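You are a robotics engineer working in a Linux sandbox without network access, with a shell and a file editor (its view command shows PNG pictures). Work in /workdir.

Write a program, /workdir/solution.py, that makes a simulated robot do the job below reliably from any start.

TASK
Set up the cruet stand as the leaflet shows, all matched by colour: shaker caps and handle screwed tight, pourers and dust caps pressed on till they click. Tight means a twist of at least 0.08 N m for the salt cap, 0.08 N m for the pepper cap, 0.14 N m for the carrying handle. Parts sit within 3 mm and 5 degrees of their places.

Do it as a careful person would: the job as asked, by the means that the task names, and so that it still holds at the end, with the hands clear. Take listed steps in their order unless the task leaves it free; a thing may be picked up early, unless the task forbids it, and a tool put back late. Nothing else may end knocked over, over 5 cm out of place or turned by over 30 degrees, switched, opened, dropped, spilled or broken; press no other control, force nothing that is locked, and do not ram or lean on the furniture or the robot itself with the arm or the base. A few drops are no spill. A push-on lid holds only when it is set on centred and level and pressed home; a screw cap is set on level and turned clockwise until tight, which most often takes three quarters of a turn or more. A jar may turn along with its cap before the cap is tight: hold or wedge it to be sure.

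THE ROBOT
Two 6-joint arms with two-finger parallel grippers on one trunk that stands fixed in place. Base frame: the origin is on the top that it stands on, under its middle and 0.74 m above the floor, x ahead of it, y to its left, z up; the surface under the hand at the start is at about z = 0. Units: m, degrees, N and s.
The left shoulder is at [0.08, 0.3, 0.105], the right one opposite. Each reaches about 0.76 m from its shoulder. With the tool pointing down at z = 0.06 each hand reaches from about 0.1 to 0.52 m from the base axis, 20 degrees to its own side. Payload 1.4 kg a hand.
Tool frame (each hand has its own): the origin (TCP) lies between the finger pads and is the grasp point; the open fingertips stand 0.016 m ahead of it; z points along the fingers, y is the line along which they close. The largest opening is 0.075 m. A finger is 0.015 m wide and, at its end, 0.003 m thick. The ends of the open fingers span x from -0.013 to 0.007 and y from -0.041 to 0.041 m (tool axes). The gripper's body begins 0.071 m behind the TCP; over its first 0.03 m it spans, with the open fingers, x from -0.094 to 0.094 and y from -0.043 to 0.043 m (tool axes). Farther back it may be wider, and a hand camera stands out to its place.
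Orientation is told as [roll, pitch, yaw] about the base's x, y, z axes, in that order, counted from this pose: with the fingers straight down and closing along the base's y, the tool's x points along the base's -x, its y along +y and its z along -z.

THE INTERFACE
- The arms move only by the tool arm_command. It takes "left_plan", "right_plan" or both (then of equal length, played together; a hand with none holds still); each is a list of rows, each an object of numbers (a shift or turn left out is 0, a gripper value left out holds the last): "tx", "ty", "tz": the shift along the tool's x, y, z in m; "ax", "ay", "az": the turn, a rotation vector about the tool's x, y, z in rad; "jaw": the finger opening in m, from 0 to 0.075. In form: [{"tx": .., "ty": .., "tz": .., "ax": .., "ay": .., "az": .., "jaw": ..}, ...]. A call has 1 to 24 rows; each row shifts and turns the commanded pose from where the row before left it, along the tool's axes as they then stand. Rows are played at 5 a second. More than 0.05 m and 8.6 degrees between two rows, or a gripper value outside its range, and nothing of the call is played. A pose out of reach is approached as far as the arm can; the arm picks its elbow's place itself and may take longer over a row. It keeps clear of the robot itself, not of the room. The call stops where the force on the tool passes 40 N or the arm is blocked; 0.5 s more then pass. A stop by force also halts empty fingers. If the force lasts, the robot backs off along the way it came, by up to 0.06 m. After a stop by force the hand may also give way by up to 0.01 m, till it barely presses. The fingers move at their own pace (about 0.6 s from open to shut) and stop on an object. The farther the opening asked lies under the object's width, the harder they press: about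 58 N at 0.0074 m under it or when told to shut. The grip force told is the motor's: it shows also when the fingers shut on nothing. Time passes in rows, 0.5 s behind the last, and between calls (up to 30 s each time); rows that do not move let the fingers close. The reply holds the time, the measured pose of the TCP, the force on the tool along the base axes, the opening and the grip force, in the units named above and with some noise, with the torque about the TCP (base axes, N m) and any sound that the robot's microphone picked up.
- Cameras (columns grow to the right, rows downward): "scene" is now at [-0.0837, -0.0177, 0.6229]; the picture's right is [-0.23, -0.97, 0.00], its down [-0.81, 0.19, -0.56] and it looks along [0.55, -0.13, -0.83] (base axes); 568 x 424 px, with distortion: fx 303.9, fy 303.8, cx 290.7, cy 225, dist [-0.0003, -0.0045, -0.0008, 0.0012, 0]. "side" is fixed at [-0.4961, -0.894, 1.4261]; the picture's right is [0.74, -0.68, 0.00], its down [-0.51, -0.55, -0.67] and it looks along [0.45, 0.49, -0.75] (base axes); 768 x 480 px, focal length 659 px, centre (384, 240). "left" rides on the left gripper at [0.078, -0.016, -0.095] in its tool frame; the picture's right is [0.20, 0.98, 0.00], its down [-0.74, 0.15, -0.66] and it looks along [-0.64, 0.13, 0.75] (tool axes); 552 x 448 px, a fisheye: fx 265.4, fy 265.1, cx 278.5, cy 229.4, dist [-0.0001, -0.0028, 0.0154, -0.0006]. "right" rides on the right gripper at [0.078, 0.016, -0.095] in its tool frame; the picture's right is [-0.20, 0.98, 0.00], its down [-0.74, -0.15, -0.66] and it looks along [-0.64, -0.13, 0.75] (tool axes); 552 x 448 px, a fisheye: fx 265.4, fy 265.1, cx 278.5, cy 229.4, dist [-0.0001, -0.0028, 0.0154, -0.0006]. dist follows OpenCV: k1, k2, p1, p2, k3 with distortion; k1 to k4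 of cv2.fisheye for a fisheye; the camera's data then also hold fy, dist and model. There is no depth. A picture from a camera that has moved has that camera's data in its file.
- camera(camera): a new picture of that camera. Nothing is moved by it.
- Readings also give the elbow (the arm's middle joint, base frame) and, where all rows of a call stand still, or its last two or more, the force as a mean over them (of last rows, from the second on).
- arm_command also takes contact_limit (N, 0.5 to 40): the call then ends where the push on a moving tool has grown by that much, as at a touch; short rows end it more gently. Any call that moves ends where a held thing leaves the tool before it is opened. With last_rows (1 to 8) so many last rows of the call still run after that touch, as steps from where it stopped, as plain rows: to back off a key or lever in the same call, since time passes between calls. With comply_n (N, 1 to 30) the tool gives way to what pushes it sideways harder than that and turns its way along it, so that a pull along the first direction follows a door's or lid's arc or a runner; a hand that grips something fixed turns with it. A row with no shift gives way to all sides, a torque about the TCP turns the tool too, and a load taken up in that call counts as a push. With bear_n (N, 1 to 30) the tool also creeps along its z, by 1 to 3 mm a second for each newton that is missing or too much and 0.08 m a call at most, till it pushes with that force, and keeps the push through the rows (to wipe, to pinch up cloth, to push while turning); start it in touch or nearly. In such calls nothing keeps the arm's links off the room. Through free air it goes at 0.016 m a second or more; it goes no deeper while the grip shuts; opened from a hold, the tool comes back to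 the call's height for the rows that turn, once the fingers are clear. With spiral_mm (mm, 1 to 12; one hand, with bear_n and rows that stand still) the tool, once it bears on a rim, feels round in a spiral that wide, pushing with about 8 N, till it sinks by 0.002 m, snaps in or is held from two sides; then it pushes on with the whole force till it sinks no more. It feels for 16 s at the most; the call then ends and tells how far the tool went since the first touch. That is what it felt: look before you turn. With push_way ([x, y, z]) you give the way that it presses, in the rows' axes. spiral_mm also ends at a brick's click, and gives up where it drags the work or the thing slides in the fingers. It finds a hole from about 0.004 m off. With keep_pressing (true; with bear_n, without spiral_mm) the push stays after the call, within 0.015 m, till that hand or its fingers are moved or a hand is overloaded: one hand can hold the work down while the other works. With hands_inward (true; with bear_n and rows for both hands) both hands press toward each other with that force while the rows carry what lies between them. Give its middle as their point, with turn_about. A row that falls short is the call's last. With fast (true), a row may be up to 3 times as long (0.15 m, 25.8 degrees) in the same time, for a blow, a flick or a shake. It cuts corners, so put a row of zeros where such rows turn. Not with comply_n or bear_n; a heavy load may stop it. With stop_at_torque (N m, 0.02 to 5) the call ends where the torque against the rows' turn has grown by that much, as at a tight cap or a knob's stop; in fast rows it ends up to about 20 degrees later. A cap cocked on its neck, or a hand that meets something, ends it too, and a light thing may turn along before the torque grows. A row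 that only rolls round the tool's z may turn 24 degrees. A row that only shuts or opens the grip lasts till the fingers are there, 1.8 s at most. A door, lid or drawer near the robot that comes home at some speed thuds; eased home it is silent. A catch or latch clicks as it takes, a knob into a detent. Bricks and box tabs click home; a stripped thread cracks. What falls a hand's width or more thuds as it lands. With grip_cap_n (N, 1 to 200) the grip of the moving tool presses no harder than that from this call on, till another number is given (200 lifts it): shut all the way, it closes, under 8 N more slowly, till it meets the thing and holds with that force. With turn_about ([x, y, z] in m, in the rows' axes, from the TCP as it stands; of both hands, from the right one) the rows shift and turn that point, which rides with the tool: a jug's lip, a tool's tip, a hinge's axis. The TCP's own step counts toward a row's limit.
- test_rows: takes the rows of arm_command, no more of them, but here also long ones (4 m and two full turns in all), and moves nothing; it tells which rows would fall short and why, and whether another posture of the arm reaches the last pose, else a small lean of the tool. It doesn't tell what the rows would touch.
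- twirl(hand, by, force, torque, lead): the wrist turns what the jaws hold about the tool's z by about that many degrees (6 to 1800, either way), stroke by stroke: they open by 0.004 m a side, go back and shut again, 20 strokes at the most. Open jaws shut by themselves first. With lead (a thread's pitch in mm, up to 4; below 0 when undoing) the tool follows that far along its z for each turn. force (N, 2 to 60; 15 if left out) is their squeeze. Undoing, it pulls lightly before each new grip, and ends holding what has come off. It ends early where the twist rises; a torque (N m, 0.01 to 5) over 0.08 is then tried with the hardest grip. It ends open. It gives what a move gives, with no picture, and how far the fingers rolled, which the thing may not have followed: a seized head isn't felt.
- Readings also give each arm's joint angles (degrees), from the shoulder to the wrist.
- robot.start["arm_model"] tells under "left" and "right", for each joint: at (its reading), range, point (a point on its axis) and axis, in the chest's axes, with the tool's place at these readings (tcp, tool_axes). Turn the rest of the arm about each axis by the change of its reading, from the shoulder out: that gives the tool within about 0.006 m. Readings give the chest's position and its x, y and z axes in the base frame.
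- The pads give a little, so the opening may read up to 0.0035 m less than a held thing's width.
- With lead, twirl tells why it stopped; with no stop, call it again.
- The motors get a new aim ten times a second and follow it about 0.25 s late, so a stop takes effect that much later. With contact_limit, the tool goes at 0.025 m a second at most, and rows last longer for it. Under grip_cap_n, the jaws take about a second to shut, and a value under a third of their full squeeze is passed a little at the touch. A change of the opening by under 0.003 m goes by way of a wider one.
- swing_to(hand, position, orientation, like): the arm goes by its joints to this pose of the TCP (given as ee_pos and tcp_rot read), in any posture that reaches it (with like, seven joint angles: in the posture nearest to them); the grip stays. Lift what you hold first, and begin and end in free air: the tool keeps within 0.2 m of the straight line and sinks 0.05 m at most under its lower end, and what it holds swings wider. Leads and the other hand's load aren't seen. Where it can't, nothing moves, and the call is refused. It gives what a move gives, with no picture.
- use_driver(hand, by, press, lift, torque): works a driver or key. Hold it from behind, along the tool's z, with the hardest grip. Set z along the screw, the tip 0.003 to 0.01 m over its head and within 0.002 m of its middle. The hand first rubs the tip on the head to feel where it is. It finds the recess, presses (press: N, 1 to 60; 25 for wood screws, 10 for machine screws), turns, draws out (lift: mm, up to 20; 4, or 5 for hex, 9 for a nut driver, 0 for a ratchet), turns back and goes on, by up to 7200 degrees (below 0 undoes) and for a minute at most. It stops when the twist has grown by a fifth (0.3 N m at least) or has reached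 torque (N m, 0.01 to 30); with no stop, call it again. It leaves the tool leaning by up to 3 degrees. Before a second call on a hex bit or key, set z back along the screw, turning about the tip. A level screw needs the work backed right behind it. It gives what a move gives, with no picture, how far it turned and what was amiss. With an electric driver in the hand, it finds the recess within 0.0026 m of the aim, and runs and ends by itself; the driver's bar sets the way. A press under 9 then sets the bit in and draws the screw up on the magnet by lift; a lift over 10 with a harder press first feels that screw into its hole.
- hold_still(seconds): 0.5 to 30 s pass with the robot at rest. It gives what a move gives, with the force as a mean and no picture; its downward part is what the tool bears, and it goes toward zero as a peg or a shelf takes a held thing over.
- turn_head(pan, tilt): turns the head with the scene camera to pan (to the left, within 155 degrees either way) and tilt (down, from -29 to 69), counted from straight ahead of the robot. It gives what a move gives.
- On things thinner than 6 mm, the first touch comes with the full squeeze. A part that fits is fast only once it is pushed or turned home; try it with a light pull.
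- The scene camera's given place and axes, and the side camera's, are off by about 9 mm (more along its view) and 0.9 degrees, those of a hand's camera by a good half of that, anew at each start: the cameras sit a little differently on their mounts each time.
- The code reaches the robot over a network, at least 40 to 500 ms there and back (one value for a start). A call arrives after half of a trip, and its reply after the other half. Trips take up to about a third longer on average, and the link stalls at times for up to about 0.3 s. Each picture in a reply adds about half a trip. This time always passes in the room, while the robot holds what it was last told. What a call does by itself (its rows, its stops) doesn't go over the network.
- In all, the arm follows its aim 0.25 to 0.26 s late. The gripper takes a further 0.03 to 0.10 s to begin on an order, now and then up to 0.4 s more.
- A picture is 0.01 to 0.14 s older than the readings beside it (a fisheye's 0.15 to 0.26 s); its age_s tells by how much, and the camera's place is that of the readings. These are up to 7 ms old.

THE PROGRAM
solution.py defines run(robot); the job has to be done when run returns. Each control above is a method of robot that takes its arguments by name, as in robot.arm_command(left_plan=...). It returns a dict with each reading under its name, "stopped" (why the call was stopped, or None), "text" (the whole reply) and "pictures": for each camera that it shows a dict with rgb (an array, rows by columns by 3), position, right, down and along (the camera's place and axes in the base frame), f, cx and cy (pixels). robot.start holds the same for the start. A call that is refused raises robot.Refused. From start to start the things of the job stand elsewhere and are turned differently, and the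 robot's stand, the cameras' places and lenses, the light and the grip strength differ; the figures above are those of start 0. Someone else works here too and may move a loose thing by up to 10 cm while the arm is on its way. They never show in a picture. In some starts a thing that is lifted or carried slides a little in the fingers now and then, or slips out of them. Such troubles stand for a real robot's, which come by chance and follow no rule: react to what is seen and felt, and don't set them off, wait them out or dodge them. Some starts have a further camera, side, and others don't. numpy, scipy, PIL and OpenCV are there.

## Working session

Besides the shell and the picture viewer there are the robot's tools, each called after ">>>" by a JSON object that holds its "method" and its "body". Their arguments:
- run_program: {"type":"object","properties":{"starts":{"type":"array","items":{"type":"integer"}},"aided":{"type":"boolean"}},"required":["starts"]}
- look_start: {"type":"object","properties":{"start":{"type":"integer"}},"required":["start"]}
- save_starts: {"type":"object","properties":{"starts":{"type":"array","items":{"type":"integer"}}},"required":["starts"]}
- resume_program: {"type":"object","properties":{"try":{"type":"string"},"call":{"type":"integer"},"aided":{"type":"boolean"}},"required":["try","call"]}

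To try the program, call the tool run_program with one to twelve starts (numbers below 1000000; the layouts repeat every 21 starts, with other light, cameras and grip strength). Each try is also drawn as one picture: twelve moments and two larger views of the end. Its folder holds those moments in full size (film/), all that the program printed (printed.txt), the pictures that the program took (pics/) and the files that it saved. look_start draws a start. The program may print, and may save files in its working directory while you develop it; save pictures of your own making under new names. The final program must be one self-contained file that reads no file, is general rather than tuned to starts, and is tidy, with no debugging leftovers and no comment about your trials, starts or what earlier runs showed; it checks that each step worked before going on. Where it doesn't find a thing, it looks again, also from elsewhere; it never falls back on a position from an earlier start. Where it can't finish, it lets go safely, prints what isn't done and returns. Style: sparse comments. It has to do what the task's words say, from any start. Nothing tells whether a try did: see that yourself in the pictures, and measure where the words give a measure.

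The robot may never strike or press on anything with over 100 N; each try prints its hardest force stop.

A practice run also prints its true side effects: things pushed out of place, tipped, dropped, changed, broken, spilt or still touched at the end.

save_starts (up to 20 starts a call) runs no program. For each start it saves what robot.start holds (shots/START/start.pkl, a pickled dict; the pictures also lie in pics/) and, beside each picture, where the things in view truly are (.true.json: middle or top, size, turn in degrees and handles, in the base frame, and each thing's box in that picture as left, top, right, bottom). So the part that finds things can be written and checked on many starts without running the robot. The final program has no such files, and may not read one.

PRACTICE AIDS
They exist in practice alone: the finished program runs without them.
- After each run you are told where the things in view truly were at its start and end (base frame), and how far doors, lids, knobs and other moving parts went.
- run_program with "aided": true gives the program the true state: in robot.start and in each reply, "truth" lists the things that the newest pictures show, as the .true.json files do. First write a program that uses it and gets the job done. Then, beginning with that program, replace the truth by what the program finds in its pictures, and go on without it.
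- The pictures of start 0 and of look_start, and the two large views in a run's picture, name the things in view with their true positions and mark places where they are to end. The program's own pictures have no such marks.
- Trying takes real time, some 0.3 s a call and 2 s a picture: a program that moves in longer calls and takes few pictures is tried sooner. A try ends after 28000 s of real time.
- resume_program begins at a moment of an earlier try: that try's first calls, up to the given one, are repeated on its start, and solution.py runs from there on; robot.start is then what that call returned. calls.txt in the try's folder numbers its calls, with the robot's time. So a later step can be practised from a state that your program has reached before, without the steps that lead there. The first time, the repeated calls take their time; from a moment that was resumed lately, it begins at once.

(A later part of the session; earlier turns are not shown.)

```bash
cd /workdir; cat src/geo.py src/vision.py
```

```text
import cv2
import numpy as np
from scipy.spatial import ConvexHull

DOWN = np.diag([-1.0, 1.0, -1.0])
UP = np.array([0.0, 0.0, 1.0])
norm = np.linalg.norm


# ---- Geometry

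def vec(*a):
    return np.array(a, float)


def unit(v):
    return v / (norm(v, axis=-1, keepdims=True) + 1e-12)


def wrap(a, period=360.0):
    return (a + period / 2) % period - period / 2


def expm(w):
    return cv2.Rodrigues(np.asarray(w, float).reshape(3, 1))[0]


def logm(R):
    v = vec(R[2, 1] - R[1, 2], R[0, 2] - R[2, 0], R[1, 0] - R[0, 1]) / 2
    s, c = norm(v), (np.trace(R) - 1) / 2
    if s < 1e-6 and c < 0:
        return cv2.Rodrigues(np.array(R))[0].ravel()
    return v * (np.arctan2(s, c) / s if s > 1e-9 else 1.0)


def turn(axis, rad):
    R = np.zeros(np.shape(rad) + (3, 3))
    i, j = (axis + 1) % 3, (axis + 2) % 3
    R[..., axis, axis] = 1
    R[..., i, i] = R[..., j, j] = np.cos(rad)
    R[..., j, i], R[..., i, j] = np.sin(rad), -np.sin(rad)
    return R


def rotx(deg):
    return turn(0, np.radians(deg))


def roty(deg):
    return turn(1, np.radians(deg))


def rotz(deg):
    return turn(2, np.radians(deg))


def pose(p=(0, 0, 0), R=np.eye(3)):
    T = np.zeros(np.broadcast_shapes(np.shape(p)[:-1], np.shape(R)[:-2]) + (4, 4))
    T[..., :3, :3], T[..., :3, 3], T[..., 3, 3] = R, p, 1
    return T


def twist(x):
    return pose(x[:3], expm(x[3:6]))


def inv(T):
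    R = np.swapaxes(T[..., :3, :3], -1, -2)
    return pose(-(R @ T[..., :3, 3:])[..., 0], R)


def apply(T, P):
    moved = np.asarray(P, float) @ np.swapaxes(T[..., :3, :3], -1, -2)
    return moved + (T[..., None, :3, 3] if np.ndim(P) > 1 else T[..., :3, 3])


def raised(T, dz):
    return pose(np.multiply.outer(dz, UP)) @ T


def between(A, B, s):
    return pose(A[:3, 3] + s * (B[:3, 3] - A[:3, 3]), A[:3, :3] @ expm(s * logm(A[:3, :3].T @ B[:3, :3])))


def gap(A, B):
    """Distance in m and angle in degrees between two poses."""
    return norm(A[:3, 3] - B[:3, 3]), np.degrees(norm(logm(A[:3, :3].T @ B[:3, :3])))


def tilt_of(T):
    return np.degrees(np.arccos(np.clip(T[..., 2, 2], -1, 1)))


def yaw_of(T):
    return np.degrees(np.arctan2(T[..., 1, 0] - T[..., 0, 1], T[..., 0, 0] + T[..., 1, 1]))


def square_up(M):
    u, _, v = np.linalg.svd(M)
    return u @ v


def tool_pose(p, yaw, lean):
    """Tool heading along yaw, its fingers leaning that far ahead from straight down."""
    return pose(p, rotz(yaw) @ roty(-np.asarray(lean)) @ DOWN)


class Chain:
    """Kinematics of one arm; all methods also take stacks of postures or poses."""

    AXES = (2, 1, 1, 1, 0, 2)

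    def __init__(self, model, chest):
        real = [0, 1, 3, 4, 5, 6]
        points, axes = apply(chest, np.array(model['point'])[real]), np.array(model['axis'])[real] @ chest[:3, :3].T
        tool = chest @ pose(model['tcp'], square_up(np.array(model['tool_axes']).T))
        wrist = points[4] + axes[4] * (axes[4] @ (points[5] - points[4]))
        self.foot = vec(*points[0, :2], points[1, 2])
        self.offset = norm(points[1] - self.foot)
        self.lengths = norm(np.diff([*points[1:4], wrist], axis=0), axis=1)
        self.steps = [self.foot, vec(self.offset, 0, 0), *np.outer(self.lengths, UP), np.zeros(3)]
        self.tip = -apply(inv(tool), wrist)
        self.limits = np.zeros((2, 6))
        q = self.ik(tool)[0]
        signs = np.sign(np.sum(self.frames(q)[2] * axes, 1))
        self.limits = np.sort(q + signs * np.radians(np.array(model['range']).T - model['at'])[:, real], 0)
        self.limits[0, 2] = np.radians(20)

    def frames(self, q):
        R, p, points, axes = np.eye(3), np.zeros(q.shape[:-1] + (3,)), [], []
        for k, axis in enumerate(self.AXES):
            p = p + R @ self.steps[k]
            R = R @ turn(axis, q[..., k])
            points.append(p)
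            axes.append(R[..., axis])
        return pose(p + R @ self.tip, R), np.stack(points, -2), np.stack(axes, -2)

    def fk(self, q):
        return self.frames(q)[0]

    def jacobian(self, q, at):
        _, points, axes = self.frames(q)
        return np.vstack([np.cross(axes, at - points).T, axes.T])

    def margin(self, q):
        return np.degrees(np.minimum(q - self.limits[0], self.limits[1] - q).min(-1))

    def ik(self, T):
        """Joint angles for T and their least margin in degrees, which is below 0 out of reach."""
        upper, fore, last = self.lengths
        w = T[..., :3, 3] - T[..., :3, :3] @ self.tip - self.foot
        pan = np.arctan2(w[..., 1], w[..., 0])
        M = turn(2, -pan) @ T[..., :3, :3]
        pitch = np.arctan2(M[..., 0, 2], M[..., 2, 2]) % (2 * np.pi)
        r, z = np.hypot(w[..., 0], w[..., 1]) - self.offset - last * np.sin(pitch), w[..., 2] - last * np.cos(pitch)
        elbow = np.arccos(np.clip((r * r + z * z - upper ** 2 - fore ** 2) / (2 * upper * fore), -1, 1))
        shoulder = np.arctan2(r, z) - np.arctan2(fore * np.sin(elbow), upper + fore * np.cos(elbow))
        side, roll = -np.arcsin(np.clip(M[..., 1, 2], -1, 1)), np.arctan2(M[..., 1, 0], M[..., 1, 1])
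        q = np.stack([pan, shoulder, elbow, pitch - shoulder - elbow, side, roll], -1)
        return q, self.margin(q)


# ---- Pictures and outlines

GREEN, RED, BLUE, DARK, WHITE, METAL, PLAIN = range(7)


def ramp(x, a, b):
    return np.clip((x - a) / (b - a), 0, 1)


def blur(image, sigma):
    return cv2.GaussianBlur(image, (0, 0), sigma)


class Picture:
    def __init__(self, data):
        self.rgb = blur(np.ascontiguousarray(data['rgb'][:, :, :3]).astype(np.float32), 0.7)
        self.size = vec(self.rgb.shape[1], self.rgb.shape[0])
        self.focal = vec(data['f'], data.get('fy', data['f']))
        self.centre = vec(data['cx'], data['cy']) - 0.5
        self.dist = np.r_[data.get('dist', []), np.zeros(5)][:5]
        self.fisheye = data.get('model') == 'fisheye'
        self.given = pose(data['position'], square_up(np.array([data['right'], data['down'], data['along']]).T))
        self.maps = {}

    def project(self, P):
        x, y, z, d = P[..., 0], P[..., 1], P[..., 2], self.dist
        if self.fisheye:
            r = np.hypot(x, y) + 1e-12
            t = np.arctan2(r, z)
            s = np.minimum(t * t, 2.0)
            k = t * (1 + s * (d[0] + s * (d[1] + s * (d[2] + s * d[3])))) / r
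            a, b = x * k, y * k
        else:
            z = np.maximum(z, 1e-4)
            x, y = x / z, y / z
            s = np.minimum(x * x + y * y, 4.0)
            k = 1 + s * (d[0] + s * (d[1] + s * d[4]))
            a = x * k + 2 * d[2] * x * y + d[3] * (s + 2 * x * x)
            b = y * k + d[2] * (s + 2 * y * y) + 2 * d[3] * x * y
        return np.stack([a, b], -1) * self.focal + self.centre

    def rays(self, uv):
        goal = (np.asarray(uv, float) - self.centre) / self.focal
        m = goal.copy()
        for _ in range(6):
            r = norm(m, axis=-1, keepdims=True) + 1e-12
            P = np.concatenate([m * np.sin(r) / r, np.cos(r)] if self.fisheye else [m, np.ones_like(r)], -1)
            m = m + goal - (self.project(P) - self.centre) / self.focal
        return unit(P)

    def covers(self, uv, margin=4):
        inside = np.all((uv > margin) & (uv < self.size - 1 - margin), -1)
        return inside & (norm(uv - self.centre, axis=-1) < 1.06 * self.focal[0] - margin) if self.fisheye else inside

    def sample(self, uv, image):
        at = uv.reshape(len(uv), -1, 2).astype(np.float32)
        out = cv2.remap(image, at, None, cv2.INTER_LINEAR, borderMode=cv2.BORDER_REPLICATE)
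        return out.reshape(uv.shape[:-1] + image.shape[2:])

    def colour(self, which):
        """How much each pixel looks like that colour, from 0 to 1."""
        if not self.maps:
            r, g, b = cv2.split(np.log(self.rgb + 8))
            hue, cold, light = 1.5 * g - r - 0.5 * b, b - r, np.maximum(np.maximum(r, g), b)
            light = light - np.percentile(light[::4, ::4], 80)
            green, red, blue = ramp(hue, 0.06, 0.22), ramp(-hue, 0.14, 0.32), ramp(cold, -0.45, 0.05)
            grey = (1 - green) * (1 - red) * ramp(cold, 0.25, 0.0)
            self.maps = {GREEN: green, RED: red, BLUE: blue * np.maximum(ramp(light, -0.1, -0.4), ramp(cold, -0.1, 0.15)),
                         DARK: grey * ramp(light + 0.5 * np.clip(-cold - 0.3, 0, 0.6), -0.25, -0.65),
                         WHITE: grey * ramp(cold, -0.62, -0.42) * ramp(light, -0.7, -0.3),
                         METAL: ramp(norm(cv2.merge([c - cv2.medianBlur(c, 5) for c in (r, g, b)]), axis=2), 0.03, 0.25)}
        return self.maps[which]

    def gradient(self, uv, n, reach):
        """Colour gradient along each normal, in half-pixel steps from -reach to reach."""
        s = np.arange(-2 * reach - 1, 2 * reach + 2) / 2
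        line = uv[:, None] + n[:, None] * s[None, :, None]
        along = np.stack([n[:, 1], -n[:, 0]], -1)[:, None]
        c = sum(self.sample(line + k * along, self.rgb) for k in (-1, 0, 1)) / 3
        g = (c[:, 2:] - c[:, :-2]) / np.sqrt(c[:, 1:-1].mean(-1, keepdims=True) / 100 + 0.25)
        return s[1:-1], np.sqrt(np.mean(g * g, -1))

    def edges(self, uv, n, reach):
        """Offsets and strengths (0 to 1) of the strongest edges along each normal."""
        s, g = self.gradient(uv, n, reach)
        a, b, c = g[:, :-2], g[:, 1:-1], g[:, 2:]
        strength = np.where((b > a) & (b >= c), b * b / (b * b + 25), 0)
        offset = s[1:-1] + 0.25 * (a - c) / np.minimum(a - 2 * b + c, -1e-6)
        best = np.argsort(-strength, 1)[:, :4]
        return np.take_along_axis(offset, best, 1), np.take_along_axis(strength, best, 1)


def circle(r, z, at=(0, 0), n=24):
    a = np.arange(n) * 2 * np.pi / n
    return np.c_[at[0] + r * np.cos(a), at[1] + r * np.sin(a), np.full(n, z)]


def rectangle(hx, hy, z, at=(0, 0), corner=0.0):
    return np.array([[at[0] + sx * (hx - corner) + corner * np.cos(a), at[1] + sy * (hy - corner) + corner * np.sin(a), z]
                     for k, (sx, sy) in enumerate(((1, 1), (-1, 1), (-1, -1), (1, -1)))
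                     for a in np.radians(90 * k + np.linspace(0, 90, 4 if corner else 1))])


class Shape:
    """Convex solids that give outlines, hide what lies behind them and stand in the way. Built in mm."""

    def __init__(self):
        self.solids, self.blocks, self.low, self.high = [], [], np.inf, -np.inf
        self.edges, self.corners = np.zeros((0, 15)), np.zeros((0, 3))

    def solid(self, *rings, colour=PLAIN, weight=1.0, crease=0.0, keep=None):
        P = np.vstack(rings) / 1000
        hull = ConvexHull(P)
        self.solids.append((np.unique(hull.equations.round(7), axis=0), P.mean(0), norm(P - P.mean(0), axis=1).max()))
        self.corners = np.vstack([self.corners, P[hull.vertices]])
        self.middle = (self.corners.min(0) + self.corners.max(0)) / 2
        self.radius = norm(self.corners - self.middle, axis=1).max()
        rows = []
        for i, face in enumerate(hull.simplices):
            for k, j in enumerate(hull.neighbors[i]):
                a, b, ends = hull.equations[i, :3], hull.equations[j, :3], (P[face[k - 1]], P[face[k - 2]])
                if i < j and a @ b < 0.99999 and weight and (keep is None or keep(*ends)):
                    rows.append(np.r_[ends[0], ends[1], a, b, weight, crease * (a @ b < 0.75), colour])
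        self.edges = np.vstack([self.edges] + rows)
        return self

    def block(self, low, high, is_round=False):
        self.blocks.append((np.add(low, high) / 2000, np.subtract(high, low) / 2000, is_round))
        self.low, self.high = np.minimum(self.low, np.divide(low, 1000)), np.maximum(self.high, np.divide(high, 1000))
        return self

    def box(self, low, high, **look):
        middle, half = np.add(low, high) / 2, np.subtract(high, low) / 2
        return self.block(low, high).solid(*[rectangle(*half[:2], z, middle) for z in (low[2], high[2])], **look)

    def round(self, r0, r1, z0, z1, at=(0, 0), **look):
        r = max(r0, r1)
        self.block((at[0] - r, at[1] - r, z0), (at[0] + r, at[1] + r, z1), True)
        return self.solid(circle(r0, z0, at), circle(r1, z1, at), **look)

    def lines(self, P, facing=UP, weight=1.0):
        rows = [np.r_[a, b, facing, facing, 0, weight, PLAIN] for a, b in zip(P / 1000, np.roll(P, -1, 0) / 1000)]
        self.edges = np.vstack([self.edges] + rows)
        return self

    def outline(self, eye, step):
        """Points on the edges that show from eye: place, direction, outward normal if any, weight and colour."""
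        E = self.edges
        view = unit(eye - (E[:, :3] + E[:, 3:6]) / 2)
        f1, f2 = np.sum(view * E[:, 6:9], 1), np.sum(view * E[:, 9:12], 1)
        w = np.where(f1 * f2 < 0, E[:, 12], np.where(np.minimum(f1, f2) > 0.12, E[:, 13], 0))
        E, view, rim, w = E[w > 0], view[w > 0], (f1 * f2 < 0)[w > 0], w[w > 0]
        d = E[:, 3:6] - E[:, :3]
        across = np.cross(d, view)
        length = norm(across, axis=1)
        sign = np.where(np.sum(across * (E[:, 6:9] + E[:, 9:12]), 1) < 0, -1.0, 1.0)[:, None]
        ends = np.cumsum(length)
        s = np.arange(step / 2, length.sum(), step)
        i = np.minimum(np.searchsorted(ends, s), len(ends) - 1)
        P = E[i, 3:6] - d[i] * ((ends[i] - s) / length[i])[:, None]
        shown = ~self.hides(eye, P, -0.00025)
        P, i = P[shown], i[shown]
        outward = (unit(across) * sign * rim[:, None])[i]
        free = rim[i] & ~self.hides(eye, eye + 3 * (P + 0.001 * outward - eye))
        return P, unit(d * sign)[i], outward, w[i], np.where(free, E[i, 14], PLAIN).astype(int)

    def hides(self, eye, P, grow=0.0):
        hidden = np.zeros(len(P), bool)
        some = np.flatnonzero(passes(eye, P, self.middle[None], self.radius + abs(grow)))
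        for planes, middle, radius in self.solids if len(some) else ():
            near = some[passes(eye, P[some], middle[None], radius + abs(grow)) & ~hidden[some]]
            if len(near):
                rate = (P[near] - eye) @ planes[:, :3].T
                t = (grow - planes[:, :3] @ eye - planes[:, 3]) / np.where(np.abs(rate) < 1e-12, 1e-12, rate)
                enter = np.maximum(np.where(rate < 0, t, -np.inf).max(1), 0)
                hidden[near] = enter < np.minimum(np.where(rate >= 0, t, np.inf).min(1), 1)
        return hidden

    def distance(self, P):
        least = np.inf
        for middle, half, is_round in self.blocks:
            d = np.abs(P - middle)
            d = np.stack([np.hypot(d[:, 0], d[:, 1]), d[:, 2]], 1) - half[1:] if is_round else d - half
            least = np.minimum(least, norm(np.maximum(d, 0), axis=1) + np.minimum(d.max(1), 0))
        return least


def passes(eye, P, centres, radii):
    """Whether the line from eye to each point runs through any of the balls."""
    D, C = P - eye, centres - eye
    along, length = D @ C.T, np.sum(D * D, 1)[:, None]
    t = np.clip(along / (length + 1e-12), 0, 1)
    return np.any(np.sum(C * C, 1) - 2 * t * along + t * t * length < radii ** 2, 1)
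```

```bash
cd /workdir; cat src/parts.py src/belief.py src/arm.py
```

```text
# ---- Shapes of the things and the robot, in mm

BOARD_TOP = 0.012
BASE_TOP = 0.028
POCKET_FLOOR = 0.008
POCKETS = {'cruet': (36, 58, 23.5), 'shaker': (-40, 58, 19.5)}
HOLDERS = ((56.5, 285), (56.5, -285), (-120, -362))
BASE_ON_BOARD = pose((0.04, 0, BOARD_TOP))
FINGER = ((15, 6.2, -6, 2.7, 0.1), (-11.8, 6.5, -28.7, 7.3, 0.7), (-28, 6.5, -43.4, 14, 2),
          (-52, 6.5, -66.9, 24, 3.2), (-62, 7, -90, 25, 3.2))


def board_shape():
    s = Shape().box((-165, -430, 0), (165, 430, 12), weight=0.15).box((153, -430, 12), (165, 430, 37), weight=0)
    for at in HOLDERS:
        s.round(16, 12.5, 12, 29, at, weight=0)
    return s.block((228, -310, 0), (420, 290, 270))


def base_shape():
    s = Shape().box((-75, -100, 0), (75, 100, 28), colour=WHITE, weight=0.6, crease=0.8).round(3.3, 3.3, 28, 40, weight=0)
    for x, y, half in POCKETS.values():
        s.lines(rectangle(half, half, 28, (x, y))).lines(rectangle(half, half, 28, (x, -y)))
    return s


def bottle_shape(colour, half, body, shoulder, top, neck, mouth):
    s = Shape().block((-half, -half, 0), (half, half, (body + shoulder) / 2))
    s.solid(rectangle(half, half, 0, corner=3), rectangle(half, half, body, corner=3), circle(neck, shoulder), colour=colour)
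    return s.round(neck, neck, shoulder, top, colour=colour, crease=0.7).lines(circle(mouth, top), weight=0.7)


def cruet_shape(colour):
    return bottle_shape(colour, 22, 86, 100, 118, 12.6, 7.8)


def shaker_shape(colour):
    return bottle_shape(colour, 18, 47.5, 57.5, 70, 13.2, 10.2)


def cap_shape(colour):
    return Shape().round(17.4, 17.4, 0, 16, colour=colour, crease=0.5)


def dust_cap_shape(colour):
    return Shape().round(6.9, 6.9, 0, 20.5, colour=colour, crease=0.3)


def pourer_shape(colour):
    s = Shape().round(6.3, 7.7, 0, 14, colour=DARK).round(13, 13, 14, 26, colour=colour, crease=0.5)
    return s.round(5.6, 5.6, 26, 41, colour=colour, crease=0.5).round(3.5, 3.5, 41, 54, weight=0.7)


def handle_shape(colour):
    s = Shape().round(9.6, 9.6, 0, 18.5, colour=colour, crease=0.5).round(3.9, 3.9, 18.5, 151, colour=colour)
    tube = [apply(pose((0, 0, 176), roty(a)) @ pose((0, 0, 23), roty(90)), circle(3, 0, n=8)) for a in range(0, 361, 20)]
    for a, b in zip(tube, tube[1:]):
        way = unit(b.mean(0) - a.mean(0))
        s.solid(a, b, colour=colour, keep=lambda p, q: abs(unit(p - q) @ way) > 0.95)
    return s.block((-26, -26, 153), (26, 26, 202), True)


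def finger_shape(side):
    s = Shape()
    levels = [np.array([[x, side * y, z] for x, y in ((front, inner), (front, outer), (back, inner), (back, inner + 3))])
              for z, front, back, outer, inner in FINGER]
    for k in range(4):
        s.solid(levels[k], levels[k + 1], colour=DARK, weight=k < 3, keep=lambda p, q: abs(p[2] - q[2]) > 1e-4 or p[2] > 0)
    return s.solid(*[rectangle(50, 14, z, (-41, side * 13)) for z in (-55, -84)], weight=0)


def finger_balls():
    """Rows of x, y, z and radius that fill one finger, counted from its pad."""
    balls = []
    for z in (13.7, 9, 4, -2, -8, -15, -23, -32, -42, -52, -66):
        front, back, outer = [np.interp(-z, [-level[0] for level in FINGER], [level[k] for level in FINGER]) for k in (1, 2, 3)]
        r = outer / 2
        balls += [(x, r, z, r) for x in np.linspace(front - r, back + r, 3 + int((front - back) / (2.2 * r + 5)))]
    return np.array(balls) / 1000


FINGER_BALLS = finger_balls()
PALM = Shape().box((-96, -50, -100), (14, 50, -57), weight=0).round(32, 32, -190, -100, (-44, 0), weight=0)
PALM_BALLS = np.array([(x, y, -77, 19) for x in (-78, -54, -29, -4) for y in (-31, 0, 31)]
                      + [(-44, 0, z, 34) for z in (-105, -135, -166)] + [(-80, 0, -100, 22)]) / 1000
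MAST = Shape().block((-75, -55, 0), (35, 55, 700), True)
PEDESTAL = Shape().block((-55, -55, -105), (55, 55, 45), True).block((-40, -100, -105), (40, 100, -99))


# ---- What is known of the arms, the cameras and the things

def skew(v):
    return np.cross(np.eye(3), v)


def spread(shift, height, tilt, yaw):
    """Standard deviations of a pose, from mm and degrees."""
    return np.r_[vec(shift, shift, height) / 1000, np.radians([tilt, tilt, yaw])]


class Body:
    """A shape with an uncertain pose, which may ride on an arm or on another body."""

    def __init__(self, belief, shape=None, name=''):
        self.belief, self.shape, self.name = belief, shape, name
        self.local, self.carrier = None, None
        self.span = belief.enrol(self, np.zeros(6))

    def pose(self):
        return self.local if self.carrier is None else self.carrier.pose() @ self.local

    def motion(self, at):
        """How a point riding on the body shifts, and how the body turns, with each unknown."""
        if self.carrier is None:
            G, R = np.zeros((6, len(self.belief.cov))), np.eye(3)
        else:
            G, R = self.carrier.motion(at), self.carrier.pose()[:3, :3]
        G[:, self.span] += np.block([[R, skew(self.pose()[:3, 3] - at) @ R], [0 * R, R]])
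        return G

    def nudge(self, d):
        if self.local is not None:
            self.local = pose(self.local[:3, 3] + d[:3], expm(d[3:]) @ self.local[:3, :3])

    def put(self, T, sigma, carrier=None):
        self.carrier, self.local = carrier, T if carrier is None else inv(carrier.pose()) @ T
        self.belief.cov[self.span] = self.belief.cov[:, self.span] = 0
        self.loosen(sigma)

    def loosen(self, sigma):
        self.belief.cov[self.span, self.span] += np.diag(np.square(sigma))

    def centre(self):
        return apply(self.pose(), self.shape.middle)

    def rides_on(self, other):
        return self.carrier is other or isinstance(self.carrier, Body) and self.carrier.rides_on(other)


class Linkage:
    """An arm as it truly stands: its readings plus errors that the pictures bring to light."""

    WANDER = np.radians([0.12, 0.12, 0.12, 0.2, 0.2, 0.25])
    MIDDLE = np.radians([0, 10, 100, 50, 0, 0])

    def __init__(self, belief, chain, q):
        self.belief, self.chain, self.q, self.errors = belief, chain, q, np.zeros(24)
        offsets, gains, sag = [1, 1, 1, 2.5, 2.5, 3], [0.4, 0.4, 0.4, 0.6, 0.6, 0.6], [0, 1.5, 1.5, 4, 4, 4]
        self.span = belief.enrol(self, np.r_[np.radians(offsets + gains + sag), self.WANDER])
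        self.cached = None

    def basis(self, q):
        T, points, axes = self.chain.frames(q)
        lever = np.cross(axes, apply(T, vec(-0.035, 0, -0.1)) - points)[:, 2]
        return np.hstack([np.eye(6), np.diag(q - self.MIDDLE), np.diag(lever), np.eye(6)])

    def error(self, q):
        return self.basis(q) @ self.errors

    def state(self):
        if self.cached is None:
            basis = self.basis(self.q)
            q = self.q + basis @ self.errors
            self.cached = (q, basis) + self.chain.frames(q)
        return self.cached

    def posture(self):
        return self.state()[0]

    def pose(self):
        return self.state()[2]

    def motion(self, at):
        _, basis, _, points, axes = self.state()
        G = np.zeros((6, len(self.belief.cov)))
        G[:, self.span] = np.vstack([np.cross(axes, at - points).T, axes.T]) @ basis
        return G

    def nudge(self, d):
        self.errors, self.cached = self.errors + d, None

    def moved_to(self, q):
        step = np.degrees(np.abs(q - self.q))
        kept = np.exp(-step / 25 - step.sum() / 400 - 0.1 * ramp(step, 0.15, 0.8))
        span, cov = slice(self.span.stop - 6, self.span.stop), self.belief.cov
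        cov[span] *= kept[:, None]
        cov[:, span] *= kept
        cov[span, span] += np.diag(self.WANDER ** 2 * (1 - kept ** 2))
        self.errors = np.r_[self.errors[:18], self.errors[18:] * kept]
        self.q, self.cached = q, None


class View:
    """A picture with its camera and the parts of the robot that stood in the way."""

    def __init__(self, picture, camera, shapes, balls):
        self.picture, self.camera, self.slack = picture, camera, 0.12
        eye = camera.pose()
        self.shapes, self.balls = [(s, inv(eye) @ T) for s, T in shapes], np.c_[apply(inv(eye), balls[:, :3]), balls[:, 3]]

    def pose(self):
        return self.camera.pose() if self.camera else self.anchor.pose() @ self.local

    def motion(self, at):
        return (self.camera or self.anchor).motion(at)

    def freeze(self, anchor):
        self.anchor, self.local, self.camera, self.slack = anchor, inv(anchor.pose()) @ self.pose(), None, 0.8

    def shows(self, P, bodies, own=None):
        """Which of the points lie in the picture with nothing in front of them."""
        T = self.pose()
        Pc = apply(inv(T), P)
        shown = self.picture.covers(self.picture.project(Pc)) & (Pc[:, 2] > 0.01)
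        shown &= ~passes(np.zeros(3), Pc, self.balls[:, :3], self.balls[:, 3])
        for shape, M in self.shapes + [(b.shape, inv(T) @ b.pose()) for b in bodies]:
            if shape is not own and shown.any():
                back = inv(M)
                shown[shown] = ~shape.hides(back[:3, 3], apply(back, Pc[shown]), 0.0006)
        return shown


class Sighting:
    """The outline of one shape in one view."""

    def __init__(self, view, shape, T, others, step=2.5):
        self.view, self.shape = view, shape
        eye = apply(inv(T), view.pose()[:3, 3])
        self.scale = view.picture.focal[0] / max(norm(eye - shape.middle), 0.06)
        self.spacing = max(step, shape.radius * self.scale / 30)
        traced = shape.outline(eye, self.spacing / self.scale)
        shown = view.shows(apply(T, traced[0]), others, shape)
        self.P, self.D, self.outward, self.w, self.colours = [a[shown] for a in traced]
        self.share = self.w.sum() / max(traced[3].sum(), 1e-9)
        self.support = self.filled = self.contrast = 0.0

    def place(self, T):
        picture, M = self.view.picture, inv(self.view.pose()) @ T
        self.uv = picture.project(apply(M, self.P))
        t = unit(picture.project(apply(M, self.P + 1e-4 * self.D)) - self.uv)
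        self.n = np.stack([-t[:, 1], t[:, 0]], 1)
        return self

    def slopes(self, T, at):
        """How each point's pixel moves as the shape shifts and turns about at."""
        P, back = apply(T, self.P), inv(self.view.pose())
        G = np.stack([self.view.picture.project(apply(back, P + 1e-5 * e)) - self.uv for e in np.eye(3)], -1) / 1e-5
        return np.concatenate([G, np.cross((P - at)[:, None], G)], -1)

    def colouring(self, shifts, depth=2.0):
        """For each shift in the picture, how much of the shape's colour lies just inside and outside the outline."""
        inside, outside, total = np.zeros(len(shifts)), np.zeros(len(shifts)), 1e-9
        for colour in set(self.colours) - {PLAIN}:
            i = np.flatnonzero(self.colours == colour)
            at, n, image = self.uv[i, None] + shifts, self.n[i, None], self.view.picture.colour(colour)
            inner, outer = (0.7, 3.0) if colour == METAL else (depth, depth)
            inside += self.w[i] @ self.view.picture.sample(at - inner * n, image)
            outside += self.w[i] @ self.view.picture.sample(at + outer * n, image)
            total += self.w[i].sum()
        return inside / total, outside / total

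    def judge(self):
        offsets, strengths = self.view.picture.edges(self.uv, self.n, 2)
        self.support = self.w @ (strengths * np.exp(-0.5 * (offsets / 0.9) ** 2)).max(1) / self.w.sum()
        inside, outside = self.colouring(np.zeros((1, 2)))
        self.filled, self.contrast = inside[0], inside[0] - outside[0]
        return self


def grid(reach, step):
    line = np.arange(-int(reach / step), int(reach / step) + 1) * float(step)
    return np.stack(np.meshgrid(line, line), -1).reshape(-1, 2)


class Belief:
    """A Kalman filter over all bodies and linkages, fed with the edges in the pictures."""

    def __init__(self):
        self.cov, self.members = np.zeros((0, 0)), []

    def enrol(self, member, sigma):
        n = len(self.cov)
        self.cov = np.pad(self.cov, (0, len(sigma))) + np.diag(np.r_[np.zeros(n), np.square(sigma)])
        self.members.append(member)
        return slice(n, n + len(sigma))

    def nudge(self, d):
        for member in self.members:
            member.nudge(d[member.span])

    def save(self):
        return self.cov.copy(), [(m, {k: vars(m)[k] for k in ('local', 'carrier', 'errors', 'cached') if k in vars(m)}) for m in self.members]

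    def restore(self, saved):
        self.cov = saved[0].copy()
        for member, values in saved[1]:
            vars(member).update(values)

    def measure(self, G, miss, sigma):
        gain = self.cov @ G.T @ np.linalg.inv(G @ self.cov @ G.T + np.diag(np.square(sigma)))
        self.nudge(gain @ miss)
        self.cov -= gain @ G @ self.cov
        return gain @ miss

    def sightings(self, views, bodies, scene):
        found = []
        for view in views:
            for body in bodies:
                s = Sighting(view, body.shape, body.pose(), [b for b in scene if b is not body])
                if len(s.P) >= 8 and s.share > 0.1:
                    s.body = body
                    found.append(s.place(body.pose()))
        return found

    def linearise(self, s):
        T = s.body.pose()
        at = apply(T, s.P.mean(0))
        return s.place(T).slopes(T, at), s.body.motion(at) - s.view.motion(at)

    def catch(self, sightings):
        """Slide each outline onto its colour, so that the fit to the edges starts near enough."""
        prior, total = self.cov.copy(), np.zeros(len(self.cov))
        for s in sorted(sightings, key=lambda s: -np.sum(s.colours != PLAIN) * s.share):
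            A, G = self.linearise(s)
            G = A.mean(0) @ G
            C = G @ self.cov @ G.T + np.eye(2) * (s.view.slack ** 2 + 0.3)
            sigma = np.sqrt(np.linalg.eigvalsh(C)[1])
            if sigma > 1.6 and np.sum(s.colours != PLAIN) >= 6:
                shifts = grid(min(3.5 * sigma, 70), max(1, sigma / 6))
                inside, outside = s.colouring(shifts, np.clip(sigma / 3, 1.5, max(1.5, s.scale * s.shape.radius / 6)))
                score = inside - outside - 0.015 * np.sum(shifts @ np.linalg.inv(C) * shifts, 1)
                if score.max() > 0.15:
                    total += self.measure(G, shifts[score.argmax()], np.full(2, 1.0 + sigma / 12))
        self.cov = prior
        return total

    def fit(self, sightings, total, reaches):
        """Iterated update on the edges; returns the whole change of the unknowns and their new covariance."""
        n = len(self.cov)
        for reach in reaches:
            terms = []
            for s in sightings:
                A, G = self.linearise(s)
                J = np.c_[np.einsum('ij,ijk->ik', s.n, A), s.n, np.sum(s.outward ** 2, 1)]
                loose = np.hypot(vec(s.view.slack, s.view.slack, 0.3), 0.00012 * s.scale)
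                terms.append((J, G, np.diag(np.r_[np.zeros(6), loose ** -2]), s.w, *s.view.picture.edges(s.uv, s.n, reach)))
            guesses = np.zeros((len(terms), 9))
            for width in np.geomspace(reach / 2, max(0.7, reach / 5), 3):
                H, b, kept = np.zeros((n, n)), np.zeros(n), []
                for (J, G, slack, w, offsets, strengths), y in zip(terms, guesses):
                    score = strengths * np.exp(-0.5 * ((offsets - (J @ y)[:, None]) / width) ** 2)
                    chosen = np.take_along_axis(offsets, score.argmax(1)[:, None], 1)[:, 0]
                    weighted = J.T * (w * score.max(1) / width ** 2)
                    h, g = weighted @ J + slack, weighted @ chosen
                    own = np.linalg.solve(h[6:, 6:], np.c_[h[6:, :6], g[6:]])
                    reduced = np.c_[h[:6, :6], g[:6]] - h[:6, 6:] @ own
                    H += G.T @ reduced[:, :6] @ G
                    b += G.T @ reduced[:, 6]
                    kept.append(own)
                cov = np.linalg.solve(np.eye(n) + self.cov @ H, self.cov)
                step = cov @ (b + H @ total) - total
                for k, (term, own) in enumerate(zip(terms, kept)):
                    y = term[1] @ step
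                    guesses[k] = np.r_[y, own[:, 6] - own[:, :6] @ y]
            self.nudge(step)
            total = total + step
        return total, (cov + cov.T) / 2

    def align(self, views, bodies, scene):
        """Bring the estimate in line with the views; returns every sighting, judged."""
        total = self.catch(self.sightings(views, bodies, scene))
        sightings = self.sightings(views, bodies, scene)
        if not sightings:
            return []
        total = self.fit(sightings, total, (6, 4))[0]
        sightings = [s.judge() for s in self.sightings(views, bodies, scene)]
        trusted = [s for s in sightings if plausible(s)]
        if trusted:
            self.cov = self.fit(trusted, total, (3, 2))[1]
        else:
            self.nudge(-total)
        return [s.place(s.body.pose()).judge() for s in sightings]


def plausible(s):
    coloured = np.sum(s.colours < WHITE) >= 6
    return s.support > 0.3 and s.filled > 0.35 if coloured else s.support > 0.22


# ---- Moving an arm

class Trouble(Exception):
    pass


def read_pose(reply, side):
    roll, pitch, yaw = reply[side + '_tcp_rot']
    return pose(reply[side + '_ee_pos'], rotz(yaw) @ roty(pitch) @ rotx(roll) @ DOWN)


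class Arm(Linkage):
    OPEN = 0.075
    STIFFNESS = vec(80, 80, 80, 10, 10, 10)
    DRAG = np.radians([0.35, 0.85, 0.85, 0.85, 0.65, 0.6])
    SAG = np.radians([0, -0.15, -0.1, 0, 0, 0])

    def __init__(self, bench, side):
        start = bench.robot.start
        chest = pose(start['chest position'], np.array(start['chest axes']).T)
        chain = Chain(start['arm_model'][side], chest)
        super().__init__(bench.belief, chain, chain.ik(read_pose(start, side))[0])
        self.bench, self.side, self.width = bench, side, start[side + '_width']
        self.outward = np.sign(chain.foot[1])
        self.aim, self.load, self.weight = None, None, 0.0
        self.camera = Body(self.belief)
        mount = inv(read_pose(start, side)) @ Picture(start['pictures'][side]).given
        self.camera.put(self.pose() @ mount, spread(4, 4, 0.35, 0.35), self)
        self.fingers = [Body(self.belief, finger_shape(sign), 'finger') for sign in (1, -1)]
        self.take(start)

    def take(self, reply):
        self.moved_to(self.chain.ik(read_pose(reply, self.side))[0])
        self.width = reply[self.side + '_width']
        for finger, sign in zip(self.fingers, (1, -1)):
            finger.carrier, finger.local = self, pose((0, sign * self.width / 2, 0))

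    def hand_balls(self, jaw):
        finger = FINGER_BALLS + (0, jaw / 2, 0, 0)
        lens, root = self.camera.local[:3, 3] - 0.011 * self.camera.local[:3, 2], vec(-0.015, 0, -0.125)
        stalk = [(*(root + s * (lens - root)), 0.008) for s in (0.2, 0.35, 0.5, 0.65, 0.8)]
        return np.vstack([finger, finger * (1, -1, 1, 1), PALM_BALLS, stalk, (*lens, 0.019)])

    def link_balls(self, q):
        _, p, axes = self.chain.frames(q)
        back = unit(np.cross(p[..., 3, :] - p[..., 2, :], axes[..., 2, :]))
        centres = [p[..., 1, :] + s * (p[..., 2, :] - p[..., 1, :]) for s in (0.2, 0.4, 0.6, 0.8, 1)]
        centres += [p[..., 2, :] + s * (p[..., 3, :] - p[..., 2, :]) + 0.05 * (1 - s) * back for s in (0.17, 0.34, 0.5, 0.67, 0.84, 1)]
        centres += [(p[..., 3, :] + p[..., 4, :]) / 2 - 0.035 * axes[..., 4, :], p[..., 4, :] - 0.05 * axes[..., 4, :]]
        return np.stack(centres, -2), vec(45, 42, 42, 48, 55, 50, 42, 40, 38, 38, 44, 34, 34) / 1000

    def balls(self):
        hand, (centres, radii) = self.hand_balls(self.width), self.link_balls(self.posture())
        return np.vstack([np.c_[apply(self.pose(), hand[:, :3]), hand[:, 3]], np.c_[centres, radii]])

    def call(self, name, **arguments):
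        reply = self.bench.call(name, **arguments)
        if reply['stopped']:
            self.aim = None
        return reply

    def anchor(self):
        """Rows count from the commanded pose, which only a swing sets to a known value."""
        T = self.chain.fk(self.q + self.bias(self.q))
        R = T[:3, :3] @ DOWN
        angles = np.degrees([np.arctan2(R[2, 1], R[2, 2]), -np.arcsin(R[2, 0]), np.arctan2(R[1, 0], R[0, 0])])
        try:
            self.bench.call('swing_to', hand=self.side, position=T[:3, 3].tolist(), orientation=angles.tolist())
        except self.bench.robot.Refused:
            T = self.chain.fk(self.q)
        self.aim = T

    def play(self, commands, jaw=None, **options):
        if self.aim is None:
            self.anchor()
        rows = []
        for T in self.chain.fk(np.array(commands)):
            distance, angle = gap(self.aim, T)
            for left in range(int(max(distance / 0.049, angle / 8.5)) + 1, 0, -1):
                step = between(self.aim, T, 1 / left)
                E = inv(self.aim) @ step
                rows.append(dict(zip(('tx', 'ty', 'tz', 'ax', 'ay', 'az'), np.r_[E[:3, 3], logm(E[:3, :3])].tolist())))
                self.aim = step
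        if jaw is not None:
            rows[0]['jaw'] = float(np.clip(jaw, 0, self.OPEN))
        for k in range(0, len(rows), 24):
            reply = self.call('arm_command', **{self.side + '_plan': rows[k:k + 24]}, **options)
            if reply['stopped']:
                break
        return reply

    def bias(self, q, push=0.0, at=None):
        """How far the joints must be commanded ahead to bear the load and to press down with push at a tool point."""
        T = self.chain.fk(q)
        torque = np.zeros(6)
        if self.load:
            torque += self.weight * self.chain.jacobian(q, apply(T @ self.load.local, self.load.shape.middle))[2]
        if push:
            torque -= push * self.chain.jacobian(q, apply(T, at))[2]
        return self.SAG + torque / self.STIFFNESS

    def commands(self, postures, push=0.0, at=None):
        readings = np.array([q - self.error(q) for q in postures])
        moving = np.clip(np.diff([self.q, *readings], axis=0) / np.radians(0.15), -1, 1)
        return [q + self.DRAG * m + self.bias(q, push, at) for q, m in zip(readings, moving)]

    def pace(self, path, speed):
        """The path cut into rows, gently started and ended."""
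        T = self.chain.fk(path)
        steps = [max(gap(a, b)[0] / 0.04, gap(a, b)[1] / 7, np.degrees(np.abs(d).max()) / 10) for a, b, d in zip(T, T[1:], np.diff(path, axis=0))]
        done = np.r_[0, np.cumsum(steps)] + 1e-9 * np.arange(len(path))
        count = int(done[-1] / speed) + 3
        rate = np.minimum(np.minimum(np.arange(count), np.arange(count)[::-1]) + 1, 3) / 3
        return np.stack([np.interp(np.cumsum(rate) / rate.sum() * done[-1], done, joint) for joint in path.T], 1)

    def follow(self, paths, speed=1.0, jaw=None, push=0.0, at=None, **options):
        commands = self.commands(np.vstack([self.pace(path, speed) for path in paths]), push, at)
        return self.play(commands + commands[-1:], jaw, **options)

    def line(self, goal, start=None):
        start = self.pose() if start is None else start
        path, margins = self.chain.ik(np.array([between(start, goal, s) for s in np.linspace(0, 1, 9)]))
        if margins[1:].min() < min(0.3, margins[0]):
            raise Trouble(f'the {self.side} hand cannot reach there')
        return path

    def glide(self, goal, speed=0.3, **options):
        return self.follow([self.line(goal)], speed, **options)

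    def relax(self, jaw=None, rows=1, **options):
        return self.play([self.q + self.bias(self.q)] * rows, jaw, **options)

    def settle(self, goal, at, tolerance=0.0005):
        """Work the joints past their friction until the tool point at is level with where the goal posture has it."""
        goal = goal - self.error(goal)
        J = self.chain.jacobian(goal, apply(self.chain.fk(goal), at))
        way = np.where(J[2] > 0, -1.0, 1.0)
        lag, moving, wanted = way * self.DRAG, np.ones(6, bool), goal
        for _ in range(9):
            rest = self.q + self.bias(self.q)
            end = np.where(moving, wanted + self.bias(goal) + lag, rest)
            back = np.where(moving, wanted + self.bias(goal) - way * (self.DRAG + np.radians(0.8)), rest)
            self.play([back] * 3 + [back + (end - back) * s for s in (1 / 3, 2 / 3, 1)])
            lag = lag + 0.6 * moving * (wanted - self.q)
            miss = (goal - self.q) * (1, 0, 1, 1, 1, 1)
            off = J[:2] @ miss
            if np.degrees(norm(J[3:] @ miss)) > 1.2:
                moving, wanted = np.ones(6, bool), goal
            elif norm(off) < tolerance:
                break
            else:
                fix = np.zeros(6)
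                fix[3:5] = np.linalg.lstsq(J[:2, 3:5], off, rcond=0.1)[0]
                moving, wanted = np.abs(fix) * norm(J[:2], axis=0) > 0.6 * tolerance, self.q + fix
            tolerance *= 1.07
        return norm(off)
```

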